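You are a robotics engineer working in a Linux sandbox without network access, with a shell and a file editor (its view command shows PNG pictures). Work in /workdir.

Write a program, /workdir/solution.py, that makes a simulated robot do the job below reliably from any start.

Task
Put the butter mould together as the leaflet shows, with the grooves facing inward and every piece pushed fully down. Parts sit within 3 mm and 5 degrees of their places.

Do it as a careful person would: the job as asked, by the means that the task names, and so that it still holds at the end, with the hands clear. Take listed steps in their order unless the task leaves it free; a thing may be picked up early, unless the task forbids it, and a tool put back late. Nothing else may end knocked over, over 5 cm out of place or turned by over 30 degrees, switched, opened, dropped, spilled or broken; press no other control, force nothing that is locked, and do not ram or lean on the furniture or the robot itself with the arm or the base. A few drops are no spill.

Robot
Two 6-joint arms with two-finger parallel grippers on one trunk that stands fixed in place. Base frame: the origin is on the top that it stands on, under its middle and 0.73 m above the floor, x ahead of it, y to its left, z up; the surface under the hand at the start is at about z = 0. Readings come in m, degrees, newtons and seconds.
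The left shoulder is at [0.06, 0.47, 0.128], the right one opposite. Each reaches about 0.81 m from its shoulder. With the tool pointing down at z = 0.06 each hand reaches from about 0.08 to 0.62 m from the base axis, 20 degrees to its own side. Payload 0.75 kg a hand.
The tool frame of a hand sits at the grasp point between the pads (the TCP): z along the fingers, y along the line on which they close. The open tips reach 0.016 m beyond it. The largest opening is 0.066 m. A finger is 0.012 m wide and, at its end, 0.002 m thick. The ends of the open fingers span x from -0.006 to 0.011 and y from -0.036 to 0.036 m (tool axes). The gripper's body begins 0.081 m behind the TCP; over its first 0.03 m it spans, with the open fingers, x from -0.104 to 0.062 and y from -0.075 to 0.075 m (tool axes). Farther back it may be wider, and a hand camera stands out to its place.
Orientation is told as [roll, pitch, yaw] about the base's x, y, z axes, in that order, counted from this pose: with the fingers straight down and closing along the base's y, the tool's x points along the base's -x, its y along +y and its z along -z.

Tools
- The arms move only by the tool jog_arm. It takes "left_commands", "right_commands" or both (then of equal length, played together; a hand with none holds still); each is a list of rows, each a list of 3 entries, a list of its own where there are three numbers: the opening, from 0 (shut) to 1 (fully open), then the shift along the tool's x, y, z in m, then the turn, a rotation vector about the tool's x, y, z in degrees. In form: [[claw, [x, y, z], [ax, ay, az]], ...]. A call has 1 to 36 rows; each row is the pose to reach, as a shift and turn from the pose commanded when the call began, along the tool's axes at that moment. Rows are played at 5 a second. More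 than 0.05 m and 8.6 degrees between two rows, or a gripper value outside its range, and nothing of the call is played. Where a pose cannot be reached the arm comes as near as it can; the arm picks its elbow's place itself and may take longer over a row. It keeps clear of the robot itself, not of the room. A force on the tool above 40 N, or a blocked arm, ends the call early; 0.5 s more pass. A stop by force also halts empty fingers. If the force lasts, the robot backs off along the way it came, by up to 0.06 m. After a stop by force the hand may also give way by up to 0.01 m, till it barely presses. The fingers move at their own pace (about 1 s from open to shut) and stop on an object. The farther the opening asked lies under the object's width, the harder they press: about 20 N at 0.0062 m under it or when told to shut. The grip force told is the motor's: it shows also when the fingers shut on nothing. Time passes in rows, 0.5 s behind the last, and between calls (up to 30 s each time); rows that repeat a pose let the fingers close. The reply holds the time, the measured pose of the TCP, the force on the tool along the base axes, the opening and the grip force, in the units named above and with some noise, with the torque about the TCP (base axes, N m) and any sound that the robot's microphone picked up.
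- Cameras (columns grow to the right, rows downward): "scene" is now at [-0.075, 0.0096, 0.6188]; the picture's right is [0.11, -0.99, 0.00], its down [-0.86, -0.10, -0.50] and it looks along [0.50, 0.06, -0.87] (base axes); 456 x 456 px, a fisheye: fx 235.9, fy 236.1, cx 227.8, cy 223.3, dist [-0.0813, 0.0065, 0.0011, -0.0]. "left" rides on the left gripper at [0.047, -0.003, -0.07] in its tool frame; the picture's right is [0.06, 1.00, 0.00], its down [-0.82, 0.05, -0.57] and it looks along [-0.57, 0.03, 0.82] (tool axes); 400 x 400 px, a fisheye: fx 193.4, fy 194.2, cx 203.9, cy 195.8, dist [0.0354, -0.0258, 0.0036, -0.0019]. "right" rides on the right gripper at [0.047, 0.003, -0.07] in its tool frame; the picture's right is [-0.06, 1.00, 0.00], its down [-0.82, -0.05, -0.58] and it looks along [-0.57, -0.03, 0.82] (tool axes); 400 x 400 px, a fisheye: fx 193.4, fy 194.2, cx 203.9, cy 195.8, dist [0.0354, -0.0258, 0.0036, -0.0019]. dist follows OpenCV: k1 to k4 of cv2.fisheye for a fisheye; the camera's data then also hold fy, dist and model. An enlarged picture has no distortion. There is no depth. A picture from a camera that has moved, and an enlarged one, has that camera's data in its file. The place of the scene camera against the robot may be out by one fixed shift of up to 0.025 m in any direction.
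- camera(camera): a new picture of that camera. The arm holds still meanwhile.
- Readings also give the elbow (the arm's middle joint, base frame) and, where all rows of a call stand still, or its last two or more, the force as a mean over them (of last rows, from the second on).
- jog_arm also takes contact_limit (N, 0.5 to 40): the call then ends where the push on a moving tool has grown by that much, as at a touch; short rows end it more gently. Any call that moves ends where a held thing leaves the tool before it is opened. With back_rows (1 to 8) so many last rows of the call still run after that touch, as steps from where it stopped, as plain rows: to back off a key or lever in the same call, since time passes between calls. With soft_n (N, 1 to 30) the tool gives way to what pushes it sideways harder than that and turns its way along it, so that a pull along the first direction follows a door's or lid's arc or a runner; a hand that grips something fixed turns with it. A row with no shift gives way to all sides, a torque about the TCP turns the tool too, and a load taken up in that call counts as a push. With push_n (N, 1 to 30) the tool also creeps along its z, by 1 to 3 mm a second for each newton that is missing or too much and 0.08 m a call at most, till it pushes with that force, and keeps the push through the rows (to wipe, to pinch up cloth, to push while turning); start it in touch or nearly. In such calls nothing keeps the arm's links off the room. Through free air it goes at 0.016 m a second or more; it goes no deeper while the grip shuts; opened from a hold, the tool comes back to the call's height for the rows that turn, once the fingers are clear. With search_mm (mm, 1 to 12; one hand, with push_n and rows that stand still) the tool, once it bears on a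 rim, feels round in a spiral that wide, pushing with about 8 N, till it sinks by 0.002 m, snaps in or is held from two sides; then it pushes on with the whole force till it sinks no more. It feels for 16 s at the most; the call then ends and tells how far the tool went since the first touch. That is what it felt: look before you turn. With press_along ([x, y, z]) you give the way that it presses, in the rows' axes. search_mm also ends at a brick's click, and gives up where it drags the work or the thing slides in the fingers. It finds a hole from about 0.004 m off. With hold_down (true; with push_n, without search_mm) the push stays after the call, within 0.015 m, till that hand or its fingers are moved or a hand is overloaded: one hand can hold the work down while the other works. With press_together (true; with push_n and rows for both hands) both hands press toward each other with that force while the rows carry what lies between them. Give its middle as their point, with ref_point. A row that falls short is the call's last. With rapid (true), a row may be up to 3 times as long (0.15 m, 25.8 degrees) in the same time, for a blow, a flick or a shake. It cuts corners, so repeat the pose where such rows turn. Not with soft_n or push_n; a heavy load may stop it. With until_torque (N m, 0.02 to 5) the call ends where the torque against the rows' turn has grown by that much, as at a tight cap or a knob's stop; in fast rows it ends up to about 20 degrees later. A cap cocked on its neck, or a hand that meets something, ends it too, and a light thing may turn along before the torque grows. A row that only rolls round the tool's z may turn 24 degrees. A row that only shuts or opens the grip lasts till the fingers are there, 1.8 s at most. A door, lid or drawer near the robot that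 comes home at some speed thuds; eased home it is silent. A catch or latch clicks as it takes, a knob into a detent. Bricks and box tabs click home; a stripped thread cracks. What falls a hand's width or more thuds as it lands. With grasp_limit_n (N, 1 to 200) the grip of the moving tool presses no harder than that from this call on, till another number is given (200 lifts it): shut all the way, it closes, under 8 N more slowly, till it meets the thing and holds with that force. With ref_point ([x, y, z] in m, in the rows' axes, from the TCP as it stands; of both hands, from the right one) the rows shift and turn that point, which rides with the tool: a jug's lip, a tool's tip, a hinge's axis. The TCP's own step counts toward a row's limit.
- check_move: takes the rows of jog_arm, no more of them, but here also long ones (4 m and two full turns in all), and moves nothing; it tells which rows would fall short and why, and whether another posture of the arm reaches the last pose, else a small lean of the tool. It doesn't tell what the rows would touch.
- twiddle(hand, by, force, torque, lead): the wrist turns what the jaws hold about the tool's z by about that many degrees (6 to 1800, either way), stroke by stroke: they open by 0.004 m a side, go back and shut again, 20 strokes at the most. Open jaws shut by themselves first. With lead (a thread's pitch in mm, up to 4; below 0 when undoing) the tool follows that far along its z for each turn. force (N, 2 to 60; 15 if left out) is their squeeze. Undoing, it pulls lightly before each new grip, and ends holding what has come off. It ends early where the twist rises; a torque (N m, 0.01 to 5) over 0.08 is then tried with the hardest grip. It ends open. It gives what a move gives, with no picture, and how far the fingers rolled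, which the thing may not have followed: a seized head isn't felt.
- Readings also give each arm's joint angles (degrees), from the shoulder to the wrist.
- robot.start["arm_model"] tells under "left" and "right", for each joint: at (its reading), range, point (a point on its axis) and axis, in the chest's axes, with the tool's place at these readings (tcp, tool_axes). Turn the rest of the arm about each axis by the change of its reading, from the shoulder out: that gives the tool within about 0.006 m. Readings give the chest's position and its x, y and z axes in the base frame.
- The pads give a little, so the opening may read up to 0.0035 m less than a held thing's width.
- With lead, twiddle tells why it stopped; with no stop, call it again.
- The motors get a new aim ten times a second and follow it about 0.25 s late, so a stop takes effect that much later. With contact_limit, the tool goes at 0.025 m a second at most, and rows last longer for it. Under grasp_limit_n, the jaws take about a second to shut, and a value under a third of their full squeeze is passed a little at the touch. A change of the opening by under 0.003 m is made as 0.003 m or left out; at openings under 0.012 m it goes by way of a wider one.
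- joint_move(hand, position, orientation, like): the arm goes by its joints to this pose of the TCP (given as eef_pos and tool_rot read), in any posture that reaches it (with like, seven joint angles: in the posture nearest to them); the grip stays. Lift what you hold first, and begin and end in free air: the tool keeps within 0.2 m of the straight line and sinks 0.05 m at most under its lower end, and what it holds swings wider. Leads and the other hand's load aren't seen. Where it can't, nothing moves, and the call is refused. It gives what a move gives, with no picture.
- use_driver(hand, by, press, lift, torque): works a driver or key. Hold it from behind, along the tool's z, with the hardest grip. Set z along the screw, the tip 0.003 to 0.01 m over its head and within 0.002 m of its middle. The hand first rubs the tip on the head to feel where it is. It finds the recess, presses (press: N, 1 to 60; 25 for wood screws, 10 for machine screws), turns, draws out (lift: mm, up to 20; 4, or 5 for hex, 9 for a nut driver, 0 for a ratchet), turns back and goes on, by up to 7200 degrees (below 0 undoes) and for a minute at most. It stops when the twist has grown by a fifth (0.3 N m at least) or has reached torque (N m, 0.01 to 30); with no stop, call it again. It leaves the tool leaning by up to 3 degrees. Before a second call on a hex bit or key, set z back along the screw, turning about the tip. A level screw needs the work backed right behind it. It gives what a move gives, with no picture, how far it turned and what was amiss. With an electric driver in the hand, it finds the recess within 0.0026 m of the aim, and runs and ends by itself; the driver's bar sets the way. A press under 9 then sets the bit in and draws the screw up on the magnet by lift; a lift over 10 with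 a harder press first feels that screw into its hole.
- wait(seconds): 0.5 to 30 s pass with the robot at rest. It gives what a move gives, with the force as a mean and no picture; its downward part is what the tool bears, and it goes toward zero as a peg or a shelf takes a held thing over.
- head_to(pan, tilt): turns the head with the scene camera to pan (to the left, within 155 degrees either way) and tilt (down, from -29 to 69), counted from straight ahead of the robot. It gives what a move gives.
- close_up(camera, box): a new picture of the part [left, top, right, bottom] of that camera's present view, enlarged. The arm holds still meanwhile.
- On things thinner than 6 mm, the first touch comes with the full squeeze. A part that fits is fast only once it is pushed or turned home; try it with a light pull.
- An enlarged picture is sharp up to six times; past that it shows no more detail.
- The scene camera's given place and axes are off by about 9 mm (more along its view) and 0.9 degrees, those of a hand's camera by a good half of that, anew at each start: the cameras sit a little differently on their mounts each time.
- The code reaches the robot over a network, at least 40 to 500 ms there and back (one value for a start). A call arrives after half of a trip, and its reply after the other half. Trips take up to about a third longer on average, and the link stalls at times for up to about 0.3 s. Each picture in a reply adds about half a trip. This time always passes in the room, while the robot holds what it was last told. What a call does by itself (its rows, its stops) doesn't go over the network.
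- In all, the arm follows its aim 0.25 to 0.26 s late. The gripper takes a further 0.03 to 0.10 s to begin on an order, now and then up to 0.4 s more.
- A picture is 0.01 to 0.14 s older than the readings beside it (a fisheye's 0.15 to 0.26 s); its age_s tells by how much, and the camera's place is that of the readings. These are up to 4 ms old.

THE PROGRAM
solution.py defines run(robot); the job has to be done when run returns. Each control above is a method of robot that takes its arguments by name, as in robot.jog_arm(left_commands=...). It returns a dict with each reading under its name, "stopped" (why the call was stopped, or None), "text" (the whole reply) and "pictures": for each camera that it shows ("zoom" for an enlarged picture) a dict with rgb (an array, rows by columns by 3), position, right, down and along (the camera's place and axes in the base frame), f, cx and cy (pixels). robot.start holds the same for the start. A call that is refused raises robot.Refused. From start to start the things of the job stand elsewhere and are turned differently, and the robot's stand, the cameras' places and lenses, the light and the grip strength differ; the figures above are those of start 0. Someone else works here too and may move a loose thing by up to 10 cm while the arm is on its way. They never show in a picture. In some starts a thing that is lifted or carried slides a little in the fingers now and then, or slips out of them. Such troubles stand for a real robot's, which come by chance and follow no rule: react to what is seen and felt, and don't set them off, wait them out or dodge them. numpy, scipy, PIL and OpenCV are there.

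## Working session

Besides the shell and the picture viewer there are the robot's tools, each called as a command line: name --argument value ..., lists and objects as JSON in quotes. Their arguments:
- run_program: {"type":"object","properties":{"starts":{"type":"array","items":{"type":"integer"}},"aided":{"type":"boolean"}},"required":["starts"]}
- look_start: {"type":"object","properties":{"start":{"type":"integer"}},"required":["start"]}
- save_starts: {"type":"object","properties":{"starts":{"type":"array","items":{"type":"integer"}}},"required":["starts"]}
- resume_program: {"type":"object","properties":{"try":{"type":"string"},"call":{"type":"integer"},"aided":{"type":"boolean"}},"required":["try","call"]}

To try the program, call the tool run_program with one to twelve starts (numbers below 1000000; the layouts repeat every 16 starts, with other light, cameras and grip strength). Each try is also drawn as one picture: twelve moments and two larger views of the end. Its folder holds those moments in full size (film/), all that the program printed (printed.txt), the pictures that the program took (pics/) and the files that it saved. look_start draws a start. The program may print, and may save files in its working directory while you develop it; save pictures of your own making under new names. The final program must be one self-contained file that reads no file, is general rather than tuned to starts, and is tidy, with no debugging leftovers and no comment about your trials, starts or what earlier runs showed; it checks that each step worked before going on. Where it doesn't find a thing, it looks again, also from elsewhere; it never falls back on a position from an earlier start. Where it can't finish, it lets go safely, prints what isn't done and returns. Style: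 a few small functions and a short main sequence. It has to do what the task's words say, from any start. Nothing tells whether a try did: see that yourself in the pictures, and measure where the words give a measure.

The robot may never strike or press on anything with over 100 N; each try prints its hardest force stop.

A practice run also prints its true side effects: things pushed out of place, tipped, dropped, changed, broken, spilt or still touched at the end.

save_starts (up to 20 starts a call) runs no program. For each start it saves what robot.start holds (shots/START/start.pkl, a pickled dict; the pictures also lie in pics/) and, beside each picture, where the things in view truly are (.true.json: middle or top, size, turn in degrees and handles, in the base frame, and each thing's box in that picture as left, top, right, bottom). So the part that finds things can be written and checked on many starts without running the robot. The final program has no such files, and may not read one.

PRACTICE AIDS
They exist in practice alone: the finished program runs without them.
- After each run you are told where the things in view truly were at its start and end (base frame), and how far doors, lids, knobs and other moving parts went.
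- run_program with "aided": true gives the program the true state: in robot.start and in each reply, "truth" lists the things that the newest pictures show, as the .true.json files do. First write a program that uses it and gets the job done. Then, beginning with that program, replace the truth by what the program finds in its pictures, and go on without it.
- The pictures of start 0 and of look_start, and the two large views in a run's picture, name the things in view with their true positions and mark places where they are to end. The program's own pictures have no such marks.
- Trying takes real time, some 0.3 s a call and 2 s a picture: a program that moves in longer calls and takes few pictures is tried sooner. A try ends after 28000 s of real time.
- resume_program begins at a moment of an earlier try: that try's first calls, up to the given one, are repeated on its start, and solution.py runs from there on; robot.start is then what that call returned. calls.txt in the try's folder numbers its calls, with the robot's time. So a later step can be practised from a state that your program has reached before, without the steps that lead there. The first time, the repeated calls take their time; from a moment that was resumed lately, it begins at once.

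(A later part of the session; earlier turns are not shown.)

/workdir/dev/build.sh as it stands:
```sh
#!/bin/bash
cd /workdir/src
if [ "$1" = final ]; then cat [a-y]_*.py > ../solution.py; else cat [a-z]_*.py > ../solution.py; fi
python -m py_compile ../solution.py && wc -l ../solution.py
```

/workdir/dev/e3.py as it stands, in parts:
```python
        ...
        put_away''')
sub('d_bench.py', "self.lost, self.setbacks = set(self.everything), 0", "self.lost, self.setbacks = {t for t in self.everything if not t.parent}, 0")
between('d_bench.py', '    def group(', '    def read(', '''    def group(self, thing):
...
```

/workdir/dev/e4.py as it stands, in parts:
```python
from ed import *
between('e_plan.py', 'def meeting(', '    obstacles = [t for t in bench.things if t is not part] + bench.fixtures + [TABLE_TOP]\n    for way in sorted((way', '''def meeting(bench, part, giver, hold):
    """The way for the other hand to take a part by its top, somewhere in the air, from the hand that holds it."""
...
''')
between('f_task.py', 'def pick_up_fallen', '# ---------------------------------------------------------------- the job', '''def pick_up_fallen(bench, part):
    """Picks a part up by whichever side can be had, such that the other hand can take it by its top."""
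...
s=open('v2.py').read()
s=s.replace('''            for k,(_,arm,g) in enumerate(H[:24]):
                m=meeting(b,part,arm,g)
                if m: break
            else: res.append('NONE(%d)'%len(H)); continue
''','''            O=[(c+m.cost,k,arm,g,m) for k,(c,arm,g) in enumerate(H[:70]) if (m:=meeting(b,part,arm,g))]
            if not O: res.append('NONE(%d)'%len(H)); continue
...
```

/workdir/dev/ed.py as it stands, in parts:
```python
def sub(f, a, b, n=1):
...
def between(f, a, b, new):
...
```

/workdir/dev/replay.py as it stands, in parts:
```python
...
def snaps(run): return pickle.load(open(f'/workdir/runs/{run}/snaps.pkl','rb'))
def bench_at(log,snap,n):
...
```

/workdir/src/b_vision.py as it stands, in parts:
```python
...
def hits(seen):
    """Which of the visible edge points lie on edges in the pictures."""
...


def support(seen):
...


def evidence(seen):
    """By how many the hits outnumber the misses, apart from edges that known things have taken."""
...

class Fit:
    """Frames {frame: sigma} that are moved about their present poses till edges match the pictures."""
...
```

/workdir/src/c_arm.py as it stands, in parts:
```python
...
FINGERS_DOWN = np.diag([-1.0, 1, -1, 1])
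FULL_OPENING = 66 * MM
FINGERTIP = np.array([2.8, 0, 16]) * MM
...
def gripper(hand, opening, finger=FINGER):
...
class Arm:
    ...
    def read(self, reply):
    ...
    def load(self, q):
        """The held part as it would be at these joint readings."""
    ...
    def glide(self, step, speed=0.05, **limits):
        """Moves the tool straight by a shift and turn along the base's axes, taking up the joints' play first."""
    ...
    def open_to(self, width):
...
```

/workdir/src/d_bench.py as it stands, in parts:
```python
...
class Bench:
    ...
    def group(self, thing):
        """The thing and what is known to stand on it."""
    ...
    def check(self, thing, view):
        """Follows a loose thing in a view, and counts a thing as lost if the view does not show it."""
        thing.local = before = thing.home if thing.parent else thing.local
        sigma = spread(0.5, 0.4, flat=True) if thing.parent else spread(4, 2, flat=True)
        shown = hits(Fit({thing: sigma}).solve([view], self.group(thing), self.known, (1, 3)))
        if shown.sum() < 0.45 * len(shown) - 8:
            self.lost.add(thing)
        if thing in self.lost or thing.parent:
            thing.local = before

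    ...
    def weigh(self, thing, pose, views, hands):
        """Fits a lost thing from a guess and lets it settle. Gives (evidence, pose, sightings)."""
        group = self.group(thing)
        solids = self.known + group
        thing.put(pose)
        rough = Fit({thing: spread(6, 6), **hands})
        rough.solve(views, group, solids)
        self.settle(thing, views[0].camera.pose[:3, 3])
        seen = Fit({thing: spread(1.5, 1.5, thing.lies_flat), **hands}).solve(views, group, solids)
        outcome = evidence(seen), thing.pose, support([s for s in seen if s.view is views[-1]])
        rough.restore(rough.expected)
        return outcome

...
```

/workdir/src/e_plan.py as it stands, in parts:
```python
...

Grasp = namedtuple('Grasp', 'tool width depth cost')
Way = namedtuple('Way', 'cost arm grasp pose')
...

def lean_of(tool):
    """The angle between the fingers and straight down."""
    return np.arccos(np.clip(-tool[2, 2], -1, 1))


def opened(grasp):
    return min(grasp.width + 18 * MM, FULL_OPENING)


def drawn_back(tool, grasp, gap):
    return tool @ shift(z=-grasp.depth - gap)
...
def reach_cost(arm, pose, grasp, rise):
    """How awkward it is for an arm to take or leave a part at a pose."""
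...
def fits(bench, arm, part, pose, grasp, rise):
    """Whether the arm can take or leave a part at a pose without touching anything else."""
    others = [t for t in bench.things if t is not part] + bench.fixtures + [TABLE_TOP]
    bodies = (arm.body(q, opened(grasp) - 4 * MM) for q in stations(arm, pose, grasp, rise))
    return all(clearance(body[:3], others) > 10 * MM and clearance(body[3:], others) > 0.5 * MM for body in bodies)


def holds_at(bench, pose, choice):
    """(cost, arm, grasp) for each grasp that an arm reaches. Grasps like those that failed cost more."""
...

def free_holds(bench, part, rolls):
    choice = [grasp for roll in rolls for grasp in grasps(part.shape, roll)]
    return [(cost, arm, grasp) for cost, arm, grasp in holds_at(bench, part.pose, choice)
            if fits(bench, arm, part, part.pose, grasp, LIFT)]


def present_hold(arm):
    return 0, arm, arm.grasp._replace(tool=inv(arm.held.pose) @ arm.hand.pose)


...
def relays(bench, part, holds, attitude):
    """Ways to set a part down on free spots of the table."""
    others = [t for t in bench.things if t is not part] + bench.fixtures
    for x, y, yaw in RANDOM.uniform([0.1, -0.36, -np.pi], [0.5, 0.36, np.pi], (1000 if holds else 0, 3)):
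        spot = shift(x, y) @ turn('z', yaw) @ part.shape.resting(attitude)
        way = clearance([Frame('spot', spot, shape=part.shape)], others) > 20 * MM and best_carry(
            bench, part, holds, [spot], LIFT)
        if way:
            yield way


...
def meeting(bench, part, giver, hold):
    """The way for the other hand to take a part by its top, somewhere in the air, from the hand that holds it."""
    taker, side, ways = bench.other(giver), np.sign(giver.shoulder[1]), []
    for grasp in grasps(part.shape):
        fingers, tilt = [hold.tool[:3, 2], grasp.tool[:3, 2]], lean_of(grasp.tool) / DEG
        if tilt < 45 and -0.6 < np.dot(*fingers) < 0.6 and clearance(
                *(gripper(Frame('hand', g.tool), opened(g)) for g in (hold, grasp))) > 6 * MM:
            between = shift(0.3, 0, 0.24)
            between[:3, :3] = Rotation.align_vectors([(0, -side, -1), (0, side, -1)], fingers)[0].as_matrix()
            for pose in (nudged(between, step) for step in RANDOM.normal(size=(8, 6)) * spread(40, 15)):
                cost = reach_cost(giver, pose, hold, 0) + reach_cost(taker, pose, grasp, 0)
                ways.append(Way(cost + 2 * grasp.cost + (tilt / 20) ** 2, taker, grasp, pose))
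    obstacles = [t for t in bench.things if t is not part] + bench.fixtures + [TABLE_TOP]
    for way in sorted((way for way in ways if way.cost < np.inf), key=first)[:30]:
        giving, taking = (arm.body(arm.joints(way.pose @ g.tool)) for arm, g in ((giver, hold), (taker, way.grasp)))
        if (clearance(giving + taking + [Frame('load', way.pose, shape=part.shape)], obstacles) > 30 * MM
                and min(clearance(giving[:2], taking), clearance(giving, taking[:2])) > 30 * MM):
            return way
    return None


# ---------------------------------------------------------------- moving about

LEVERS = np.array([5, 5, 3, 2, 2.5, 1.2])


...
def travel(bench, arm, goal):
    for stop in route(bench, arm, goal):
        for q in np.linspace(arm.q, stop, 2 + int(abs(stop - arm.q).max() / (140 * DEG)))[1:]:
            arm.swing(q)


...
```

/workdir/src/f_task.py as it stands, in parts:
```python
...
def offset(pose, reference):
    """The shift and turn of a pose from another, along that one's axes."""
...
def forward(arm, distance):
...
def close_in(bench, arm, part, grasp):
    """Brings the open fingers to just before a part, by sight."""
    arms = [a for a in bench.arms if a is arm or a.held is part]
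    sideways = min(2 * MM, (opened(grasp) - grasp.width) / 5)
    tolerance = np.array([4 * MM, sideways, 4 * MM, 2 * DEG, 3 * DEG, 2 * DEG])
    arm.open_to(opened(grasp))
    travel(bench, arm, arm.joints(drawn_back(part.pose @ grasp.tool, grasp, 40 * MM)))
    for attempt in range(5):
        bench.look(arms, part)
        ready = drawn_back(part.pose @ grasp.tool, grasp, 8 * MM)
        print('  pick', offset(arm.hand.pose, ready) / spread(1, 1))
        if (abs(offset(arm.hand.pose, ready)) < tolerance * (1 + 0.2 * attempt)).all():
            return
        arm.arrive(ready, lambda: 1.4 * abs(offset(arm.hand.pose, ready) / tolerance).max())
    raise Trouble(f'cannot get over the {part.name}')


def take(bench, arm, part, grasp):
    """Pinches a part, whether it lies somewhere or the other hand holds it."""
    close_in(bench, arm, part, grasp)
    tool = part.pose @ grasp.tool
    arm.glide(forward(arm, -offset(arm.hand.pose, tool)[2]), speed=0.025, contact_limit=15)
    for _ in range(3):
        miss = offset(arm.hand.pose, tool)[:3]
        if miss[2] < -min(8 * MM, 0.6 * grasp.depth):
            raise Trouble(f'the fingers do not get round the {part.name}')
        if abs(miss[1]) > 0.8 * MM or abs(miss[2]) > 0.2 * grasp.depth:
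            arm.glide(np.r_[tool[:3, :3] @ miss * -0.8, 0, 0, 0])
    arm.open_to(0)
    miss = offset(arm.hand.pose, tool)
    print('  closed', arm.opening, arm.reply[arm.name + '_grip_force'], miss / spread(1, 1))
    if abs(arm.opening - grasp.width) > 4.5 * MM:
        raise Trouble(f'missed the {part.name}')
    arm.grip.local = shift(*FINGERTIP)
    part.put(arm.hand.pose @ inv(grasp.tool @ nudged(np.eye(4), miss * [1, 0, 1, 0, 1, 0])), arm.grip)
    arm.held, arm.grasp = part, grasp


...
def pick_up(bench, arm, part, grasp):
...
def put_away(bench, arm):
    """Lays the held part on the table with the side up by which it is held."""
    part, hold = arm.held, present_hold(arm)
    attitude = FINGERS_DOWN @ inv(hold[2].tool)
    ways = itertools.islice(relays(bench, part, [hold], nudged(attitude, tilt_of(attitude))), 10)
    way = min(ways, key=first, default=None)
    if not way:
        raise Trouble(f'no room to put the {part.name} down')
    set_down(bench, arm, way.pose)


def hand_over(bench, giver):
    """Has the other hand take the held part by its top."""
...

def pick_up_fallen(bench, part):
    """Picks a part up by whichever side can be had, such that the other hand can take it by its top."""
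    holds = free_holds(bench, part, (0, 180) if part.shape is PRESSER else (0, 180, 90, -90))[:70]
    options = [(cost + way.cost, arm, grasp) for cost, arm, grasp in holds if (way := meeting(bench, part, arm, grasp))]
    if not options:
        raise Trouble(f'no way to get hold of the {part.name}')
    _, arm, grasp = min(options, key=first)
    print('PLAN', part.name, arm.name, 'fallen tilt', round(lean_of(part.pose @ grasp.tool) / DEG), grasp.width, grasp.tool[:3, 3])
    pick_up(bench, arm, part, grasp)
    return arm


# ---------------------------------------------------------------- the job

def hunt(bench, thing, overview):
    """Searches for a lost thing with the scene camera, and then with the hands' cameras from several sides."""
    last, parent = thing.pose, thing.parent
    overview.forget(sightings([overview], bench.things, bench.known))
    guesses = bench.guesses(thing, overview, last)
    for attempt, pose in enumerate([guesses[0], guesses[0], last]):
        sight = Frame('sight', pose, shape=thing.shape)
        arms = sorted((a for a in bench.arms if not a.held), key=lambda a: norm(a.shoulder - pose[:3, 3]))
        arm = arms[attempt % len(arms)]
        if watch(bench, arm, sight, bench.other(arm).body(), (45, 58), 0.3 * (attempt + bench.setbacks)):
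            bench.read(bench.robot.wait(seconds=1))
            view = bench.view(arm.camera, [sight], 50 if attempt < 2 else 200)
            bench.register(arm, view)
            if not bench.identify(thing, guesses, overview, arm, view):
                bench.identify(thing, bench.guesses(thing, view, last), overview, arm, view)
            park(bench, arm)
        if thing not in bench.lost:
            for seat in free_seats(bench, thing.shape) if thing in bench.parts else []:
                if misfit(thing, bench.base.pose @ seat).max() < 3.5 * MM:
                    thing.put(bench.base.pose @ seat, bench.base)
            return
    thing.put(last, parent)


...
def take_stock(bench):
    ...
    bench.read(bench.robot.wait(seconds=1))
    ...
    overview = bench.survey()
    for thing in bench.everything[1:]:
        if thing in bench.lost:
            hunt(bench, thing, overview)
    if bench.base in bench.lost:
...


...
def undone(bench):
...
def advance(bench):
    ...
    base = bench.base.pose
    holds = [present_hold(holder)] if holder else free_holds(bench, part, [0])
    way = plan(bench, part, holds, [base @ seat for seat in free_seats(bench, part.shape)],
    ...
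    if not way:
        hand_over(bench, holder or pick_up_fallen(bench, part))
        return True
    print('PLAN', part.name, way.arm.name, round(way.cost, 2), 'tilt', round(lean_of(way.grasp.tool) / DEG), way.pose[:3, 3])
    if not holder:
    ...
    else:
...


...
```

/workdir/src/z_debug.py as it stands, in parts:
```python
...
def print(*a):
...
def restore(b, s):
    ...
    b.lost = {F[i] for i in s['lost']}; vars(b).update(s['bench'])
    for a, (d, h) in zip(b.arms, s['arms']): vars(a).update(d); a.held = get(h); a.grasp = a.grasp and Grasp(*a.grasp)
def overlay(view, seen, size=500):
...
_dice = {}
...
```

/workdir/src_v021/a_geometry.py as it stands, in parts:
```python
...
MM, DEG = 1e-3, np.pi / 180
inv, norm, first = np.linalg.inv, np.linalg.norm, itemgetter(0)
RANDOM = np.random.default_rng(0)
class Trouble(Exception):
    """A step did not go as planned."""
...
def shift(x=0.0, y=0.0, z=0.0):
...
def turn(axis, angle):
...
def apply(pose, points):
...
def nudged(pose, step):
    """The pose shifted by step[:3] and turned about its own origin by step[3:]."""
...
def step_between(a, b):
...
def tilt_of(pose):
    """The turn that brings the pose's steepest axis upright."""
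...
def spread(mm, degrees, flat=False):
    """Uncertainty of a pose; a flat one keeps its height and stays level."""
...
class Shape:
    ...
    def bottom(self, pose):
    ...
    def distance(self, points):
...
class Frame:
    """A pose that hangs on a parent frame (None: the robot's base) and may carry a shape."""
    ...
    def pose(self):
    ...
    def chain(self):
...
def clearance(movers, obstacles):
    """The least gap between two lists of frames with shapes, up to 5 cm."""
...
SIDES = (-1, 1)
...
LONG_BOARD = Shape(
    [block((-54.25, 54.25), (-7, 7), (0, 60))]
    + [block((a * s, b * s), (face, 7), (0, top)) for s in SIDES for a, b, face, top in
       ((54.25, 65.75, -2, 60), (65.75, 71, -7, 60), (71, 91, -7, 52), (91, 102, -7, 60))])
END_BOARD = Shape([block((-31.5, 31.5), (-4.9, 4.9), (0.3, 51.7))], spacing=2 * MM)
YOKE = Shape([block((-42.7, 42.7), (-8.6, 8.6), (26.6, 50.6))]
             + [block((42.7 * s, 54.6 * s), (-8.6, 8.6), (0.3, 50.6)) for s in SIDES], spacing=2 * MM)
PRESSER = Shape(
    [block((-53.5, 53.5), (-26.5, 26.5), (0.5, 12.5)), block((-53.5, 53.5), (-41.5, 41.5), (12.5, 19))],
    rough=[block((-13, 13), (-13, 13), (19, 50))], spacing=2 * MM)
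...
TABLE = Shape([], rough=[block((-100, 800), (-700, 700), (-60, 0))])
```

```bash
cd /workdir && rm -rf src_v022 && cp -r src src_v022 && cd dev && python3 - <<'E'
from ed import *
between('e_plan.py','Grasp = namedtuple','def lean_of(','''Grasp = namedtuple('Grasp', 'tool width opening depth cost')
Way = namedtuple('Way', 'cost arm grasp pose')
# For a pinch from the top: height of the fingertips, width there, and how far off the middle it may be, in mm.
PINCHES = {LONG_BOARD: (34, 14, 36), END_BOARD: (32, 10, 20), YOKE: (37.6, 18, 28), PRESSER: (37, 26, 0)}
LIFT = 40 * MM
TABLE_TOP = Frame('table', shape=TABLE)


def encloses(shape, tool, width):
    """Whether nearly shut fingers have a part between them without touching it, even if they are a little off."""
    hands = [piece for s in SIDES for piece in gripper(Frame('hand', tool @ shift(5 * MM * s)), width)]
    return clearance(hands, [Frame('part', shape=shape)]) > 0


@lru_cache(None)
def grasps(shape):
    """Ways to pinch a part from its top, in its own frame."""
    height, width, aside = MM * np.array(PINCHES[shape])
    spins, found = range(0, 360, 30 if shape is PRESSER else 180), []
    for along, spin, tilt in itertools.product({0, -aside, aside}, spins, DEG * np.arange(-60, 61, 10)):
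        tool = shift(along, 0, height) @ turn('z', spin * DEG) @ turn('y', tilt) @ FINGERS_DOWN @ shift(*-FINGERTIP)
        depth = (shape.high[2] - height) / np.cos(tilt) + 5 * MM * abs(np.tan(tilt))
        if encloses(shape, tool, width + 12 * MM):
            found.append(Grasp(tool, width, width + 18 * MM, depth, 2.0 * bool(along)))
    return found


def odd_grasps(part):
    """Random ways to pinch any two opposite faces of a part as it lies."""
    shape, down, way_in = part.shape, -part.pose[2, :3], np.arange(0, 0.09, 1 * MM)
    for _ in range(6000):
        (low, high), axis = RANDOM.choice(shape.corners)[[0, -1]], RANDOM.integers(3)
        across, width = np.eye(3)[axis] * RANDOM.choice(SIDES), (high - low)[axis]
        tip = (low + high) / 2 + RANDOM.uniform(-1, 1, 3) * (1 - abs(across)) * ((high - low) / 2 - 3 * MM).clip(0)
        tool = shift(*tip)
        tool[:3, :3] = Rotation.align_vectors([across, down], [(0, 1, 0), (0, 0, 1)], [np.inf, 1])[0].as_matrix()
        tool = tool @ turn('y', RANDOM.uniform(-40, 40) * DEG)
        depth = way_in[shape.distance(tip - np.outer(way_in, tool[:3, 2])) < 2 * MM].max()
        opening = min(width + RANDOM.uniform(8, 18) * MM, FULL_OPENING)
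        lever = norm(np.cross(tip - shape.points.mean(0), across))
        if opening - width > 5 * MM and depth > 8 * MM:
            cost = (lever / (25 * MM)) ** 2 + 10 * MM / (opening - width) + (12 * MM / depth) ** 2
            yield Grasp(tool @ shift(*-FINGERTIP), width, opening, depth, cost)


''')
sub('e_plan.py','''def opened(grasp):
    return min(grasp.width + 18 * MM, FULL_OPENING)


''','')
sub('e_plan.py','opened(grasp) - 4 * MM','grasp.opening - 4 * MM')
sub('e_plan.py','opened(g))','g.opening)')
between('e_plan.py','def free_holds(','def present_hold(','''def free_holds(bench, part, choice):
    return ((cost, arm, grasp) for cost, arm, grasp in holds_at(bench, part.pose, choice)
            if encloses(part.shape, grasp.tool, grasp.opening) and fits(bench, arm, part, part.pose, grasp, LIFT))


''')
sub('e_plan.py','RANDOM.uniform([0.1, -0.36, -np.pi], [0.5, 0.36, np.pi]','RANDOM.uniform([0.1, -0.3, -np.pi], [0.5, 0.3, np.pi]')
sub('e_plan.py','(140 * DEG)','(100 * DEG)')
sub('e_plan.py','''

# ---------------------------------------------------------------- moving about
''','''

def shoves(bench, part):
    """Random ways for the fingertips to push a part sideways, to where it has more room."""
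    others = [t for t in bench.things if t is not part] + bench.fixtures
    start, middle = min(clearance([part], others), 0), apply(part.pose, part.shape.middle)
    for heading, length, tilt in RANDOM.uniform([-np.pi, 0.04, -30 * DEG], [np.pi, 0.2, 30 * DEG], (1500, 3)):
        way = turn('z', heading)[:3, 0]
        poses = [shift(*way * along) @ part.pose for along in np.linspace(0, length, 8)]
        room = [clearance([Frame('part', pose, shape=part.shape)], others) for pose in poses]
        tip = middle + way * (((apply(part.pose, part.shape.corners) - middle) @ way).min() - 12 * MM)
        tool = shift(*tip[:2], part.shape.bottom(part.pose) + 4 * MM) @ turn('z', heading + RANDOM.choice([0, np.pi]))
        grasp = Grasp(inv(part.pose) @ tool @ turn('y', tilt) @ FINGERS_DOWN @ shift(*-FINGERTIP), 0, 14 * MM, 0.03, 0)
        for arm in bench.arms if min(room) > start - 2 * MM else []:
            cost = max(reach_cost(arm, pose, grasp, 0) for pose in poses) + 20 * length - 300 * min(room[-1], 0.03)
            if cost < np.inf and all(fits(bench, arm, part, pose, grasp, 0) for pose in poses):
                yield Way(cost, arm, grasp, poses[-1])


# ---------------------------------------------------------------- moving about
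''')
sub('f_task.py','(opened(grasp) - grasp.width) / 5','(grasp.opening - grasp.width) / 5')
sub('f_task.py','arm.open_to(opened(grasp))','arm.open_to(grasp.opening)')
between('f_task.py','def take(','    for _ in range(3):\n        miss','''def reach_in(bench, arm, part, grasp):
    close_in(bench, arm, part, grasp)
    arm.glide(forward(arm, -offset(arm.hand.pose, part.pose @ grasp.tool)[2]), speed=0.025, contact_limit=25)


def take(bench, arm, part, grasp):
    """Pinches a part, whether it lies somewhere or the other hand holds it."""
    reach_in(bench, arm, part, grasp)
    tool = part.pose @ grasp.tool
''')
sub('f_task.py','''    attitude = FINGERS_DOWN @ inv(hold[2].tool)
    ways = itertools.islice(relays(bench, part, [hold], nudged(attitude, tilt_of(attitude))), 10)
    way = min(ways, key=first, default=None)
''','''    attitude = min((turn('x', roll * DEG) for roll in range(0, 360, 90)), key=lambda a: lean_of(a @ hold[2].tool))
    way = min(itertools.islice(relays(bench, part, [hold], attitude), 10), key=first, default=None)
''')
between('f_task.py','def pick_up_fallen(','# ---------------------------------------------------------------- the job','''def shove(bench, part):
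    way = min(shoves(bench, part), key=first, default=None)
    if not way:
        raise Trouble(f'no way to get hold of the {part.name}')
    print('PLAN', part.name, way.arm.name, 'fallen tilt', 0, 'SHOVE', (way.pose - part.pose)[:3, 3])
    reach_in(bench, way.arm, part, way.grasp)
    bench.lost.add(part)
    way.arm.glide(step_between(part.pose, way.pose), contact_limit=25)


def retrieve(bench, part):
    """Gets a fallen part into a hand that holds it by its top, or at least out into the open."""
    options = [(cost + (way.cost if (way := meeting(bench, part, arm, grasp)) else 20), arm, grasp)
               for cost, arm, grasp in itertools.islice(free_holds(bench, part, list(odd_grasps(part))), 50)]
    if not options:
        return shove(bench, part)
    _, arm, grasp = min(options, key=first)
    print('PLAN', part.name, arm.name, 'fallen tilt', round(lean_of(part.pose @ grasp.tool) / DEG), round(grasp.width / MM), np.array([grasp.opening, grasp.depth]) / MM, apply(grasp.tool, FINGERTIP) / MM, grasp.tool[:3, 1:3].T.ravel())
    pick_up(bench, arm, part, grasp)
    hand_over(bench, arm)


''')
sub('f_task.py',"holds = [present_hold(holder)] if holder else free_holds(bench, part, [0])","holds = [present_hold(holder)] if holder else list(free_holds(bench, part, grasps(part.shape)))")
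sub('f_task.py','''        hand_over(bench, holder or pick_up_fallen(bench, part))
        return True
''','''        hand_over(bench, holder) if holder else retrieve(bench, part)
        return True
''')
sub('f_task.py','''        arm = arms[attempt % len(arms)]
''','''        arm = arms[attempt % len(arms)]
        arm.open_to(FULL_OPENING)
''')
sub('f_task.py','''    for thing in bench.everything[1:]:
        if thing in bench.lost:
''','''    for thing in sorted(bench.everything[1:], key=lambda t: t.parent is not None):
        if thing in bench.lost and thing.parent:
            bench.check(thing, overview)
        if thing in bench.lost:
''')
sub('d_bench.py','''        shown = hits(Fit({thing: sigma})''','''        self.lost.discard(thing)
        shown = hits(Fit({thing: sigma})''')
sub('d_bench.py','''        outcome = evidence(seen), thing.pose, support([s for s in seen if s.view is views[-1]])
''','''        shown = [support(own) for view in views if (own := [s for s in seen if s.view is view]) or view is views[-1]]
        outcome = evidence(seen), thing.pose, min(shown)
''')
sub('d_bench.py','Gives (evidence, pose, sightings).','Gives (evidence, pose, least support).')
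E
cd ..; ./dev/build.sh; cd dev; cat > w4.py <<'E'
from replay import *
for run in sys.argv[1:]:
    S=snaps(run); log=load(run); k=[k for k in S if k[0]=='stock'][-1]
    b=bench_at(log,S[k],k[1]); part=undone(b)[0]; t=time.time()
    G=list(odd_grasps(part)); t1=time.time(); H=list(itertools.islice(free_holds(b,part,G),50)); t2=time.time()
    O=sorted([(cost + (way.cost if (way := meeting(b, part, arm, grasp)) else 20), cost,arm, grasp) for cost,arm,grasp in H],key=first)
    print(run,part.name,len(G),len(H),'%.0f %.0f %.0f s'%(t1-t,t2-t1,time.time()-t2))
    for c,c0,arm,g in O[:5]: print('  %.1f %.1f'%(c,c0),arm.name,round(lean_of(part.pose@g.tool)/DEG),(np.array(g[1:4])/MM).round(),(apply(g.tool,FINGERTIP)/MM).round(),g.tool[:3,1:3].T.ravel().round(1))
    t=time.time(); W=sorted(shoves(b,part),key=first); print(' shoves',len(W),'%.0fs'%(time.time()-t))
    for w in W[:3]: print('  %.1f'%w.cost,w.arm.name,((w.pose-part.pose)[:3,3]/MM).round())
E
OMP_NUM_THREADS=1 python3 w4.py 022_start21 022_start24
```

```text
1705 ../solution.pyTraceback (most recent call last):
  File "/workdir/dev/w4.py", line 4, in <module>
    b=bench_at(log,S[k],k[1]); part=undone(b)[0]; t=time.time()
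  File "/workdir/dev/replay.py", line 14, in bench_at
    b=Bench(Player(log,n)); restore(b,snap); return b
                            ~~~~~~~^^^^^^^^
  File "<string>", line 11, in restore
TypeError: Grasp.__new__() missing 1 required positional argument: 'cost'
```

```bash
cd /workdir; sed -i 's/a.grasp = a.grasp and Grasp(\*a.grasp)/a.grasp = a.grasp and Grasp(*(a.grasp if len(a.grasp) == 5 else a.grasp[:2] + (a.grasp[1] + .018,) + a.grasp[2:]))/' src/z_debug.py; cd dev; OMP_NUM_THREADS=1 python3 w4.py 022_start21 022_start24
```

```text
022_start21 long board 4156 50 2 4 4 s
  15.4 12.0 right 60 [14. 28. 10.] [-68.   0.  46.] [-0.  -1.  -0.   0.6 -0.  -0.8]
  16.4 11.9 left 53 [60. 66. 11.] [68.  0. 30.] [-0.  -0.   1.  -0.6  0.8  0. ]
  16.4 11.8 left 47 [60. 66. 10.] [68.  0. 30.] [-0.  -0.   1.  -0.5  0.9  0. ]
  16.4 11.8 left 47 [60. 66. 10.] [68.  0. 30.] [-0.  -0.   1.  -0.5  0.9  0. ]
  16.5 11.8 left 44 [60. 66. 11.] [68.  1. 30.] [-0.  -0.   1.  -0.4  0.9  0. ]
 shoves 4 5s
  1.2 left [42. -4.  0.]
  1.6 left [41. -4.  0.]
  2.5 left [93. -6.  0.]
022_start24 yoke 3931 50 2 1 5 s
  6.6 2.6 right 11 [12. 28. 11.] [49. -0.  8.] [ 1.   0.   0.   0.  -1.  -0.2]
  6.7 2.4 right 4 [12. 21. 14.] [49. -4. 10.] [ 1.   0.   0.   0.  -1.  -0.1]
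  6.9 2.6 right 6 [12. 23. 11.] [49. -0. 11.] [-1.   0.   0.  -0.  -1.  -0.1]
  7.0 2.6 right 4 [12. 23. 11.] [49. -1. 12.] [-1.   0.   0.  -0.  -1.  -0.1]
  7.1 2.4 right 2 [12. 28. 12.] [49. -2.  8.] [ 1.  0.  0.  0. -1. -0.]
 shoves 21 7s
  -5.9 right [12. 77.  0.]
  -5.7 right [ 18. -54.   0.]
  -5.2 right [ 8. 46.  0.]
```

```bash
cd /workdir/dev && python3 - <<'E'
from ed import *
between('e_plan.py','def free_holds(','def present_hold(','''def free_holds(bench, part, pose, choice):
    return ((cost, arm, grasp) for cost, arm, grasp in holds_at(bench, pose, choice)
            if encloses(part.shape, grasp.tool, grasp.opening) and fits(bench, arm, part, pose, grasp, LIFT))


''')
between('e_plan.py','def shoves(','# ---------------------------------------------------------------- moving about','''def shoves(bench, part, choice):
    """Random ways for the fingertips to push a part sideways, rated by how well it can be pinched afterwards."""
    others = [t for t in bench.things if t is not part] + bench.fixtures
    middle, corners = apply(part.pose, part.shape.middle), apply(part.pose, part.shape.corners)
    least = min(clearance([part], others), 0) - 2 * MM
    for heading, length, tilt in RANDOM.uniform([-np.pi, 0.04, -30 * DEG], [np.pi, 0.16, 30 * DEG], (4000, 3)):
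        onward = turn('z', heading)[:3, 0]
        poses = [shift(*onward * along) @ part.pose for along in np.linspace(0, length, 8)]
        tip = middle + onward * (((corners - middle) @ onward).min() - 12 * MM)
        tool = shift(*tip[:2], corners[..., 2].min() + 4 * MM) @ turn('z', heading + RANDOM.choice([0, np.pi]))
        grasp = Grasp(inv(part.pose) @ tool @ turn('y', tilt) @ FINGERS_DOWN @ shift(*-FINGERTIP), 0, 14 * MM, 0.03, 0)
        arm = bench.arms[RANDOM.integers(2)]
        cost = max(reach_cost(arm, pose, grasp, 0) for pose in poses) / 2 + 15 * length
        if cost < 5 and all(clearance([Frame('part', pose, shape=part.shape)], others) > least
                            and fits(bench, arm, part, pose, grasp, 0) for pose in poses):
            yield Way(cost + next(free_holds(bench, part, poses[-1], choice), [30])[0], arm, grasp, poses[-1])


''')
between('f_task.py','def shove(','# ---------------------------------------------------------------- the job','''def shove(bench, part, way):
    print('PLAN', part.name, way.arm.name, 'fallen tilt', 0, 'SHOVE', (way.pose - part.pose)[:3, 3])
    reach_in(bench, way.arm, part, way.grasp)
    bench.lost.add(part)
    way.arm.glide(step_between(part.pose, way.pose), contact_limit=25)


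def retrieve(bench, part):
    """Gets a fallen part into a hand that holds it by its top, or first pushes it out into the open."""
    choice = list(odd_grasps(part))
    holds = list(itertools.islice(free_holds(bench, part, part.pose, choice), 50))
    needed = holds[0][0] - 3 if holds else np.inf
    ways = [way for way in itertools.islice(shoves(bench, part, choice), 12 * int(needed > 4)) if way.cost < needed]
    if ways:
        return shove(bench, part, min(ways, key=first))
    if not holds:
        raise Trouble(f'no way to get hold of the {part.name}')
    _, arm, grasp = min(holds, key=lambda hold: hold[0] + (meeting(bench, part, *hold[1:]) or [20])[0])
    print('PLAN', part.name, arm.name, 'fallen tilt', round(lean_of(part.pose @ grasp.tool) / DEG), round(grasp.width / MM), np.array([grasp.opening, grasp.depth]) / MM, apply(grasp.tool, FINGERTIP) / MM, grasp.tool[:3, 1:3].T.ravel())
    pick_up(bench, arm, part, grasp)
    hand_over(bench, arm)


''')
sub('f_task.py',"list(free_holds(bench, part, grasps(part.shape)))","list(free_holds(bench, part, part.pose, grasps(part.shape)))")
E
cat > w4.py <<'E'
from replay import *
for a in sys.argv[1:]:
    run,n=(a+':').split(':')[:2]
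    S=snaps(run); log=load(run); k=[k for k in S if k[0]=='stock'][-1] if not n else ('look',int(n))
    b=bench_at(log,S[k] if not n else S[k][0],k[1]); part=undone(b)[0]; t=time.time()
    G=list(odd_grasps(part)); t1=time.time(); H=list(itertools.islice(free_holds(b,part,part.pose,G),50)); t2=time.time()
    O=sorted([(cost + (way.cost if (way := meeting(b, part, arm, grasp)) else 20), cost,arm, grasp) for cost,arm,grasp in H],key=first)
    print(run,part.name,len(G),len(H),'%.0f %.0f %.0f s'%(t1-t,t2-t1,time.time()-t2))
    for c,c0,arm,g in O[:2]: print('  %.1f %.1f'%(c,c0),arm.name,round(lean_of(part.pose@g.tool)/DEG),(np.array(g[1:4])/MM).round(),(apply(g.tool,FINGERTIP)/MM).round(),g.tool[:3,1:3].T.ravel().round(1))
    if n: continue
    t=time.time(); W=sorted(itertools.islice(shoves(b,part,G),12),key=first); print(' shoves',len(W),'%.0fs'%(time.time()-t))
    for w in W[:3]: print('  %.1f'%w.cost,w.arm.name,((w.pose-part.pose)[:3,3]/MM).round())
E
ls ../runs/022_start16/look_2[45]* ../runs/021_start23/look_15*; OMP_NUM_THREADS=1 python3 w4.py 022_start21 022_start24 021_start23:155 021_start22:439 021_start16:178 021_start16:365
```

```text
../runs/021_start23/look_155.jpg
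../runs/022_start16/look_250.jpg
../runs/022_start16/look_257.jpg
022_start21 long board 4156 50 2 4 4 s
  15.4 12.0 right 60 [14. 28. 10.] [-68.   0.  46.] [-0.  -1.  -0.   0.6 -0.  -0.8]
  16.4 11.9 left 53 [60. 66. 11.] [68.  0. 30.] [-0.  -0.   1.  -0.6  0.8  0. ]
 shoves 12 36s
  4.5 left [116. -10.   0.]
  4.5 left [74. -5.  0.]
  4.6 left [47. -5.  0.]
022_start24 yoke 3841 50 2 1 5 s
  6.2 2.6 right 13 [12. 28. 15.] [-49.  -4.   4.] [-1.   0.   0.  -0.  -1.  -0.2]
  6.3 2.3 right 8 [12. 28. 12.] [49. -1.  9.] [ 1.   0.   0.   0.  -1.  -0.1]
 shoves 12 13s
  2.7 right [-14.  41.   0.]
  2.9 right [-3. 68.  0.]
  2.9 right [-3. 59.  0.]
021_start23 long board 3651 50 2 1 3 s
  9.6 4.1 left 26 [60. 66. 12.] [25. -2. 30.] [ 0.   0.   1.  -0.4 -0.9  0. ]
  9.6 4.2 left 17 [60. 66. 13.] [-31.  -4.  30.] [ 0.   0.   1.   0.3 -1.   0. ]
021_start22 yoke 4082 50 1 1 2 s
  7.0 1.8 right 4 [12. 29. 14.] [-49.   4.  11.] [1.  0.  0.  0.  1.  0.1]
  8.0 1.8 right 14 [12. 30. 14.] [-49.   4.  13.] [1.  0.  0.  0.  1.  0.2]
021_start16 long board 3738 48 2 2 6 s
  12.3 3.2 left 9 [60. 66. 10.] [ 1.  1. 30.] [ 0.   0.  -1.   0.2  1.   0. ]
  12.8 2.8 left 8 [60. 66. 12.] [ 3.  3. 30.] [ 0.   0.  -1.   0.1  1.   0. ]
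021_start16 end board 2183 50 1 1 2 s
  9.7 3.2 left 21 [51. 66.  9.] [17. -2. 26.] [-0.   0.   1.  -0.4 -0.9  0. ]
  9.9 3.2 left 24 [51. 66.  9.] [15. -2. 26.] [-0.   0.   1.  -0.4 -0.9  0. ]
```

```bash
cd /workdir; grep "^stock" runs/022_start21/debug.txt | head -4 | tr '\n' ' '; grep "^stock" runs/022_start24/debug.txt | tr '\n' ' '; sed -n '53,58p' runs/022_start21/calls.txt | cut -c1-150; sed -i "s/^RESUME = .*/RESUME = ('022_start21', 55, 3)/; s/^DROP = .*/DROP = 0/" src/z_debug.py; ./dev/build.sh
```

```text
stock 3 stock 30 stock 55 stock 67 stock 3 stock 30 stock 89 stock 171 stock 236 stock 273 stock 331 stock 365 stock 384 stock 391 stock 398 stock 405 stock 412 stock 419 53 67.4 s close_up
54 69.2 s joint_move
55 71.5 s joint_move
56 73.2 s wait
57 75.6 s joint_move
58 75.8 s close_up
1707 ../solution.py
```

resume_program --try "022_start21" --call 55

```text
start 21: the program ran to its end; ended at 292 s after 169 calls; force stops 0; side effects: none; picture: runs/023_start21/film.png
truly, at the start (base frame, m): mould base middle [0.198, -0.042, 0.017], turned 94.0 degrees; long mould board middle [0.242, 0.248, 0.036], turned -96.0 degrees; end board middle [0.296, 0.183, 0.032], turned -96.0 degrees; mould yoke middle [0.208, -0.251, 0.026], turned -135.0 degrees; long mould board middle [0.182, 0.254, 0.036], turned -96.0 degrees; end board middle [0.307, 0.302, 0.032], turned -96.0 degrees; mould yoke middle [0.18, -0.353, 0.026], turned 56.0 degrees; butter presser middle [0.345, -0.27, 0.025], turned 128.0 degrees; leaflet middle [0.536, -0.115, 0.133], turned -88.0 degrees; draining rack middle [0.242, 0.248, 0.008], turned -96.0 degrees
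truly, at the end (base frame, m): mould base middle [0.198, -0.042, 0.017], turned 94.0 degrees; long mould board middle [0.232, -0.04, 0.05], turned -86.0 degrees; end board middle [0.296, 0.183, 0.032], turned -96.0 degrees; mould yoke middle [0.208, -0.251, 0.026], turned -135.0 degrees; long mould board middle [0.164, -0.045, 0.05], turned 94.0 degrees; end board middle [0.307, 0.302, 0.032], turned -96.0 degrees; mould yoke middle [0.18, -0.353, 0.026], turned 56.0 degrees; butter presser middle [0.345, -0.27, 0.025], turned 128.0 degrees; leaflet middle [0.536, -0.115, 0.133], turned -88.0 degrees; draining rack middle [0.242, 0.249, 0.008], turned -95.0 degrees
UNDONE ['end board', 'end board', 'yoke', 'yoke', 'presser']
real 292 s, cpu 100 s, calls 225
```

```bash
cd /workdir; python3 dev/sum.py 023 | cut -c1-330; grep -E "PLAN|closed|lifted" runs/023_start21/debug.txt | cut -c1-200; sed -i "s/^RESUME = .*/RESUME = ('022_start24', 365, 1)/" src/z_debug.py; ./dev/build.sh
```

```text
023_start21 
   HUNT@55 {68 True [209 132 5] [-51 1 175] bottom -1.0 scene l 460/0.96 | left l 315/0.94 merit 0.90} |Lr59(fallen 14) pp L4/0.9 MEET ppL |Ll21 hhsR |Ll10 ppLhhsR UNDONE ['end board', 'end board', 'yoke', 'yoke', 'presser']
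PLAN long board right fallen tilt 59 14 [28.53 13.  ] [-68.38   0.    43.48] [-0.   -1.   -0.    0.59 -0.   -0.81]
  closed 0.0134 32.3 [ 0.21  0.73  0.93 -0.17  0.13  0.03]
  lifted 0.9223300970873787 [-3.52 -0.52  0.66  0.55 -1.99  0.47]
  closed 0.0131 32.7 [ 0.64 -0.62  1.35 -1.03 -0.66  0.3 ]
  lifted 0.9936708860759493 [-1.79 -0.86 -0.72  0.96  0.6  -0.12]
PLAN long board left 0.58 tilt 21 [ 0.17 -0.05  0.02]
PLAN long board left 0.38 tilt 10 [ 0.24 -0.04  0.02]
  closed 0.0131 32.9 [-0.12 -0.76 -0.27 -0.26 -0.1   0.56]
  lifted 0.963963963963964 [-0.58 -2.15  0.2   1.76 -0.22 -0.66]
1707 ../solution.py
```

resume_program --try "022_start24" --call 365

```text
start 24: the program ran to its end; ended at 604 s after 66 calls; force stops 0; side effects: bm yoke1 is still touched; picture: runs/024_start24/film.png
truly, at the start (base frame, m): mould base middle [0.297, -0.034, 0.017], turned -86.0 degrees; long mould board middle [0.241, 0.301, 0.036], turned -104.0 degrees; end board middle [0.284, 0.228, 0.032], turned -104.0 degrees; mould yoke middle [0.187, -0.272, 0.026], turned 74.0 degrees; long mould board middle [0.183, 0.316, 0.036], turned -104.0 degrees; end board middle [0.314, 0.344, 0.032], turned -104.0 degrees; mould yoke middle [0.453, -0.059, 0.026], turned -39.0 degrees; butter presser middle [0.433, -0.242, 0.025], turned 171.0 degrees; draining rack middle [0.241, 0.301, 0.008], turned -104.0 degrees; leaflet middle [0.635, 0.047, 0.133], turned -91.0 degrees
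truly, at the end (base frame, m): mould base middle [0.297, -0.034, 0.017], turned -86.0 degrees; long mould board middle [0.331, -0.032, 0.05], turned -86.0 degrees; end board middle [0.3, -0.095, 0.054], turned 3.0 degrees; mould yoke middle [0.187, -0.272, 0.026], turned 74.0 degrees; long mould board middle [0.262, -0.036, 0.05], turned 94.0 degrees; end board middle [0.292, 0.026, 0.054], turned 3.0 degrees; mould yoke middle [0.242, -0.034, 0.173], turned -76.0 degrees; butter presser middle [0.433, -0.242, 0.025], turned 171.0 degrees; draining rack middle [0.24, 0.301, 0.008], turned -104.0 degrees; leaflet middle [0.635, 0.047, 0.133], turned -91.0 degrees
UNDONE ['yoke', 'yoke', 'presser']
real 345 s, cpu 221 s, calls 432
```

```bash
cd /workdir; python3 dev/sum.py 024 | cut -c1-330; grep -E "PLAN|closed|lifted" runs/024_start24/debug.txt | cut -c1-200; cat >> src/z_debug.py <<'E'
SHOVE = True
_retrieve, _shoved = retrieve, []
def retrieve(bench, part):
    if SHOVE and part not in _shoved:
        _shoved.append(part); ways = list(itertools.islice(shoves(bench, part, list(odd_grasps(part))), 12))
        if ways: return shove(bench, part, min(ways, key=first))
    _retrieve(bench, part)
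E
sed -i "s/^RESUME = .*/RESUME = ('022_start24', 365, 3)/" src/z_debug.py; sed -i 's/(lever \/ (25 \* MM)) \*\* 2/(lever \/ (33 * MM)) ** 2/' src/e_plan.py; ./dev/build.sh
```

```text
024_start24 
   HUNT@365 {380 False [282 -60 109] [-127 47 -42] bottom 43.5 scene y 287/0.69 merit 0.26} {380 False [609 -6 11] [-35 8 73] bottom -1.1 scene y 95/0.45 | right y 90/0.69 merit 0.06} {385 False [282 -58 109] [-129 46 -45] bottom 43.0 scene y 291/0.66 merit 0.23} {385 False [581 -41 50] [117 -27 123] bottom -1.7 scene y 105/0.60
PLAN yoke right fallen tilt 10 12 [23.33 12.  ] [48.65 -1.64  8.29] [-1.    0.    0.   -0.   -0.98 -0.18]
  closed 0.0117 31.2 [-0.16 -0.8   0.84  0.07 -0.51  0.23]
  lifted 0.9574468085106383 [ 0.63  0.18 -1.22 -1.2   0.55 -0.22]
  closed 0.0168 31.1 [-0.07 -0.46  0.61  0.43  0.13  0.1 ]
1714 ../solution.py
```

resume_program --try "022_start24" --call 365

```text
start 24: the program ran to its end; ended at 657 s after 130 calls; force stops 0; side effects: none; picture: runs/025_start24/film.png
truly, at the start (base frame, m): mould base middle [0.297, -0.034, 0.017], turned -86.0 degrees; long mould board middle [0.241, 0.301, 0.036], turned -104.0 degrees; end board middle [0.284, 0.228, 0.032], turned -104.0 degrees; mould yoke middle [0.187, -0.272, 0.026], turned 74.0 degrees; long mould board middle [0.183, 0.316, 0.036], turned -104.0 degrees; end board middle [0.314, 0.344, 0.032], turned -104.0 degrees; mould yoke middle [0.453, -0.059, 0.026], turned -39.0 degrees; butter presser middle [0.433, -0.242, 0.025], turned 171.0 degrees; draining rack middle [0.241, 0.301, 0.008], turned -104.0 degrees; leaflet middle [0.635, 0.047, 0.133], turned -91.0 degrees
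truly, at the end (base frame, m): mould base middle [0.297, -0.034, 0.017], turned -86.0 degrees; long mould board middle [0.33, -0.032, 0.05], turned -86.0 degrees; end board middle [0.299, -0.095, 0.054], turned 3.0 degrees; mould yoke middle [0.187, -0.272, 0.026], turned 74.0 degrees; long mould board middle [0.262, -0.036, 0.05], turned 94.0 degrees; end board middle [0.292, 0.026, 0.054], turned 3.0 degrees; mould yoke middle [0.291, 0.047, 0.071], turned -88.0 degrees; butter presser middle [0.433, -0.242, 0.025], turned 171.0 degrees; draining rack middle [0.24, 0.301, 0.008], turned -104.0 degrees; leaflet middle [0.635, 0.047, 0.133], turned -91.0 degrees
UNDONE ['yoke', 'presser']
real 636 s, cpu 447 s, calls 496
```

```bash
cd /workdir; sed -i "s/^RESUME = .*/RESUME = ('022_start21', 55, 3)/" src/z_debug.py; ./dev/build.sh
```

```text
1714 ../solution.py
```

resume_program --try "022_start21" --call 55

```text
start 21: the program ran to its end; ended at 339 s after 163 calls; force stops 0; side effects: none; picture: runs/026_start21/film.png
truly, at the start (base frame, m): mould base middle [0.198, -0.042, 0.017], turned 94.0 degrees; long mould board middle [0.242, 0.248, 0.036], turned -96.0 degrees; end board middle [0.296, 0.183, 0.032], turned -96.0 degrees; mould yoke middle [0.208, -0.251, 0.026], turned -135.0 degrees; long mould board middle [0.182, 0.254, 0.036], turned -96.0 degrees; end board middle [0.307, 0.302, 0.032], turned -96.0 degrees; mould yoke middle [0.18, -0.353, 0.026], turned 56.0 degrees; butter presser middle [0.345, -0.27, 0.025], turned 128.0 degrees; leaflet middle [0.536, -0.115, 0.133], turned -88.0 degrees; draining rack middle [0.242, 0.248, 0.008], turned -96.0 degrees
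truly, at the end (base frame, m): mould base middle [0.198, -0.042, 0.017], turned 94.0 degrees; long mould board middle [0.232, -0.04, 0.05], turned -86.0 degrees; end board middle [0.298, 0.186, 0.032], turned -95.0 degrees; mould yoke middle [0.208, -0.251, 0.026], turned -135.0 degrees; long mould board middle [0.163, -0.043, 0.05], turned 94.0 degrees; end board middle [0.308, 0.305, 0.032], turned -95.0 degrees; mould yoke middle [0.18, -0.353, 0.026], turned 56.0 degrees; butter presser middle [0.345, -0.27, 0.025], turned 128.0 degrees; leaflet middle [0.536, -0.115, 0.133], turned -88.0 degrees; draining rack middle [0.243, 0.251, 0.008], turned -95.0 degrees
UNDONE ['end board', 'end board', 'yoke', 'yoke', 'presser']
real 359 s, cpu 141 s, calls 219
```

```bash
cd /workdir; for r in 025 026; do python3 dev/sum.py $r | cut -c1-330; grep -E "PLAN|closed|lifted" runs/${r}_*/debug.txt | cut -c1-200; done
```

```text
025_start24 
   HUNT@365 {380 False [442 -56 9] [ 90 -0 -93] bottom -0.0 scene y 218/0.89 | right y 329/0.69 merit 0.60} {380 False [429 -66 43] [-135 1 88] bottom 0.9 scene y 216/0.36 | right y 290/0.70 merit -0.01} {385 True [442 -56 9] [-90 0 87] bottom -0.0 scene y 221/0.86 | left y 297/0.77 merit 0.72} |Yr0(fallen SHOVE) pp 
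   HUNT@399 {415 True [449 -18 9] [-90 -0 87] bottom -0.0 scene y 252/0.94 | right y 281/0.89 merit 1.00} |Yr14(fallen 12) ppL MEET ppL |Yl3 hhsR UNDONE ['yoke', 'presser']
PLAN yoke right fallen tilt 0 SHOVE [0.   0.04 0.  ]
PLAN yoke right fallen tilt 14 12 [23.95 14.  ] [-48.65   3.66   5.99] [ 1.    0.   -0.   -0.    0.97 -0.25]
  closed 0.0117 30.7 [-0.85 -0.78  0.37  0.2  -0.01  0.6 ]
  lifted 0.9528795811518325 [ 1.56  0.3  -1.76 -0.7  -0.18 -0.5 ]
  closed 0.0168 30.8 [ 1.12  0.79  1.74  0.38 -0.48  0.06]
  lifted 0.954954954954955 [ 0.27  0.05 -1.7  -0.04  2.73 -0.64]
PLAN yoke left 0.19 tilt 3 [0.29 0.05 0.05]
026_start21 
   HUNT@55 {68 True [209 132 5] [-51 1 175] bottom -1.0 scene l 460/0.95 | left l 320/0.93 merit 0.89} |Ll0(fallen SHOVE) pp 
   HUNT@84 {101 True [288 127 4] [-51 0 175] bottom -1.3 scene l 457/0.96 | left l 321/0.92 merit 0.96} |Lr10 ppLhhsR |Ll10 ppLhhsR UNDONE ['end board', 'end board', 'yoke', 'yoke', 'presser']
PLAN long board left fallen tilt 0 SHOVE [ 0.08 -0.01  0.  ]
PLAN long board right 3.86 tilt 10 [ 0.17 -0.05  0.02]
  closed 0.0134 32.9 [-1.98 -0.25 -0.06 -0.14 -0.15  0.73]
  lifted 0.9378531073446328 [ 1.03  2.27  0.16 -2.22  0.35 -0.77]
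PLAN long board left 0.38 tilt 10 [ 0.24 -0.04  0.02]
  closed 0.0131 32.5 [-0.79 -2.1  -1.17 -0.22  0.04  0.05]
  lifted 0.9560975609756097 [ 0.22 -1.47  0.46  1.33 -0.16 -0.29]
```

```bash
cd /workdir; python3 - <<'E'
import glob,re,numpy as np
R=[]
for d in sorted(glob.glob('runs/02[0-2]_*')):
    L=open(d+'/debug.txt').read().split('\n')
    for i,l in enumerate(L):
        if l.startswith('    look'):
            v={}
            for p in l.split(':',1)[1].split('moved')[0].split('|'):
                w=p.split()
                if w:
                    x=np.array([list(map(float,t.split('/'))) for t in w if '/' in t]); v[w[0]]=(x[:,0].sum(),(x[:,0]*x[:,1]).sum()/x[:,0].sum())
            h=[v[k] for k in v if k!='scene']; hs=sum(a*b for a,b in h)/max(1,sum(a for a,b in h))
            R.append((v.get('scene',(0,1))[1],v.get('scene',(0,1))[0],hs,d[5:],l.split()[1],L[i+1][:50]))
print(len(R),np.percentile([r[0] for r in R],[1,5,50]),np.percentile([r[2] for r in R],[1,5,50]))
for r in sorted(R)[:12]: print('%.2f %d %.2f'%r[:3],*r[3:])
print()
for r in sorted(R,key=lambda r:r[2])[:10]: print('%.2f %d %.2f'%r[:3],*r[3:])
E
```

```text
960 [0.71596903 0.77951928 0.87106   ] [0.7177     0.78694913 0.89904336]
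0.28 310 0.30 021_start18 509: TROUBLE the yoke is not where it was expected
0.53 76 0.61 021_start23 363:   pick [-11.66   7.91 -35.56  -1.21   3.26   2.01]
0.60 15 0.67 021_start23 390:   pick [  0.97  -1.33 -36.69   0.54  -0.15   0.99]
0.60 55 0.79 022_start23 960:   pick [  2.76   1.43 -32.44   2.22   0.24  -2.49]
0.64 137 0.85 022_start23 859:   pick [-10.16   3.75  -5.35   1.91   1.24   1.28]
0.64 139 0.78 022_start23 864:   pick [ 1.31  0.7  -5.1  -1.77  0.19 -0.89]
0.66 1007 0.78 020_start23 396:   pick [-1.46 -0.5  -1.74 -0.15  0.35 -0.21]
0.70 1045 0.81 020_start23 391:   pick [-0.16  1.17 34.89 -0.35 -0.21  0.93]
0.70 833 0.85 020_start24 58:   hover [ 2.58  0.98 15.77  0.09 -0.41  0.07] goal
0.71 1016 0.79 022_start23 304:   pick [ 0.22 -0.56  0.52  0.4  -0.14 -0.26]
0.72 950 0.80 020_start19 223:   pick [-0.26  0.18 -0.52  0.24  0.06  0.21]
0.72 1104 0.76 020_start23 337:   pick [ 0.14 -1.21 -0.74  0.32 -0.23  0.07]

0.28 310 0.30 021_start18 509: TROUBLE the yoke is not where it was expected
0.93 184 0.42 022_start23 792: TROUBLE the end board is not where it was expected
0.76 80 0.52 021_start23 368: TROUBLE the end board is not where it was expected
0.53 76 0.61 021_start23 363:   pick [-11.66   7.91 -35.56  -1.21   3.26   2.01]
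0.87 190 0.63 022_start23 912:   pick [ -7.77  -3.04 -35.19  -0.9    0.06   1.73]
0.79 794 0.66 020_start20 311:   seat [-4.58 -2.2  52.71 -2.32  2.8   0.8 ]
0.73 15 0.66 021_start23 395:   pick [-0.03  3.59 -0.34  2.34  0.81 -1.17]
0.60 15 0.67 021_start23 390:   pick [  0.97  -1.33 -36.69   0.54  -0.15   0.99]
1.00 0 0.70 021_start23 440:   pick [ 0.21 -0.58  1.22 -1.34 -0.12 -0.24]
0.84 125 0.70 022_start23 917:   pick [ -8.03  -2.56 -10.26  -0.14  -1.44   0.5 ]
```

```bash
cd /workdir; cat >> src/z_debug.py <<'E'
MOVE = 0.5
_advance = advance
def advance(bench):
    rng = _dice['rng']
    if undone(bench) and not bench.setbacks and rng.random() < MOVE and not any(a.held for a in bench.arms):
        part = undone(bench)[0]; thing = part.chain[-1] if rng.random() < 0.65 else bench.base
        others = [t for t in bench.things if thing not in t.chain] + bench.fixtures; old = thing.local
        for _ in range(200):
            a, r = rng.uniform(0, 2 * np.pi), rng.choice([0.012, 0.025, 0.04, 0.06, 0.09])
            thing.local = nudged(old, np.array([r * np.cos(a), r * np.sin(a), 0, 0, 0, rng.choice([0, 0, 8, -15]) * DEG]))
            if clearance(bench.group(thing), others) > 0.01: break
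        else: thing.local = old
        print('TROUBLE (belief of %s moved by %s)' % (thing.name, (step_between(old, thing.local) / spread(1, 1))[[0, 1, 5]].round())); bench.earlier = None
    return _advance(bench)
E
sed -i "s/^RESUME = .*/RESUME = None/; s/^SHOVE = .*/SHOVE = False/" src/z_debug.py; ./dev/build.sh
```

```text
1728 ../solution.py
```

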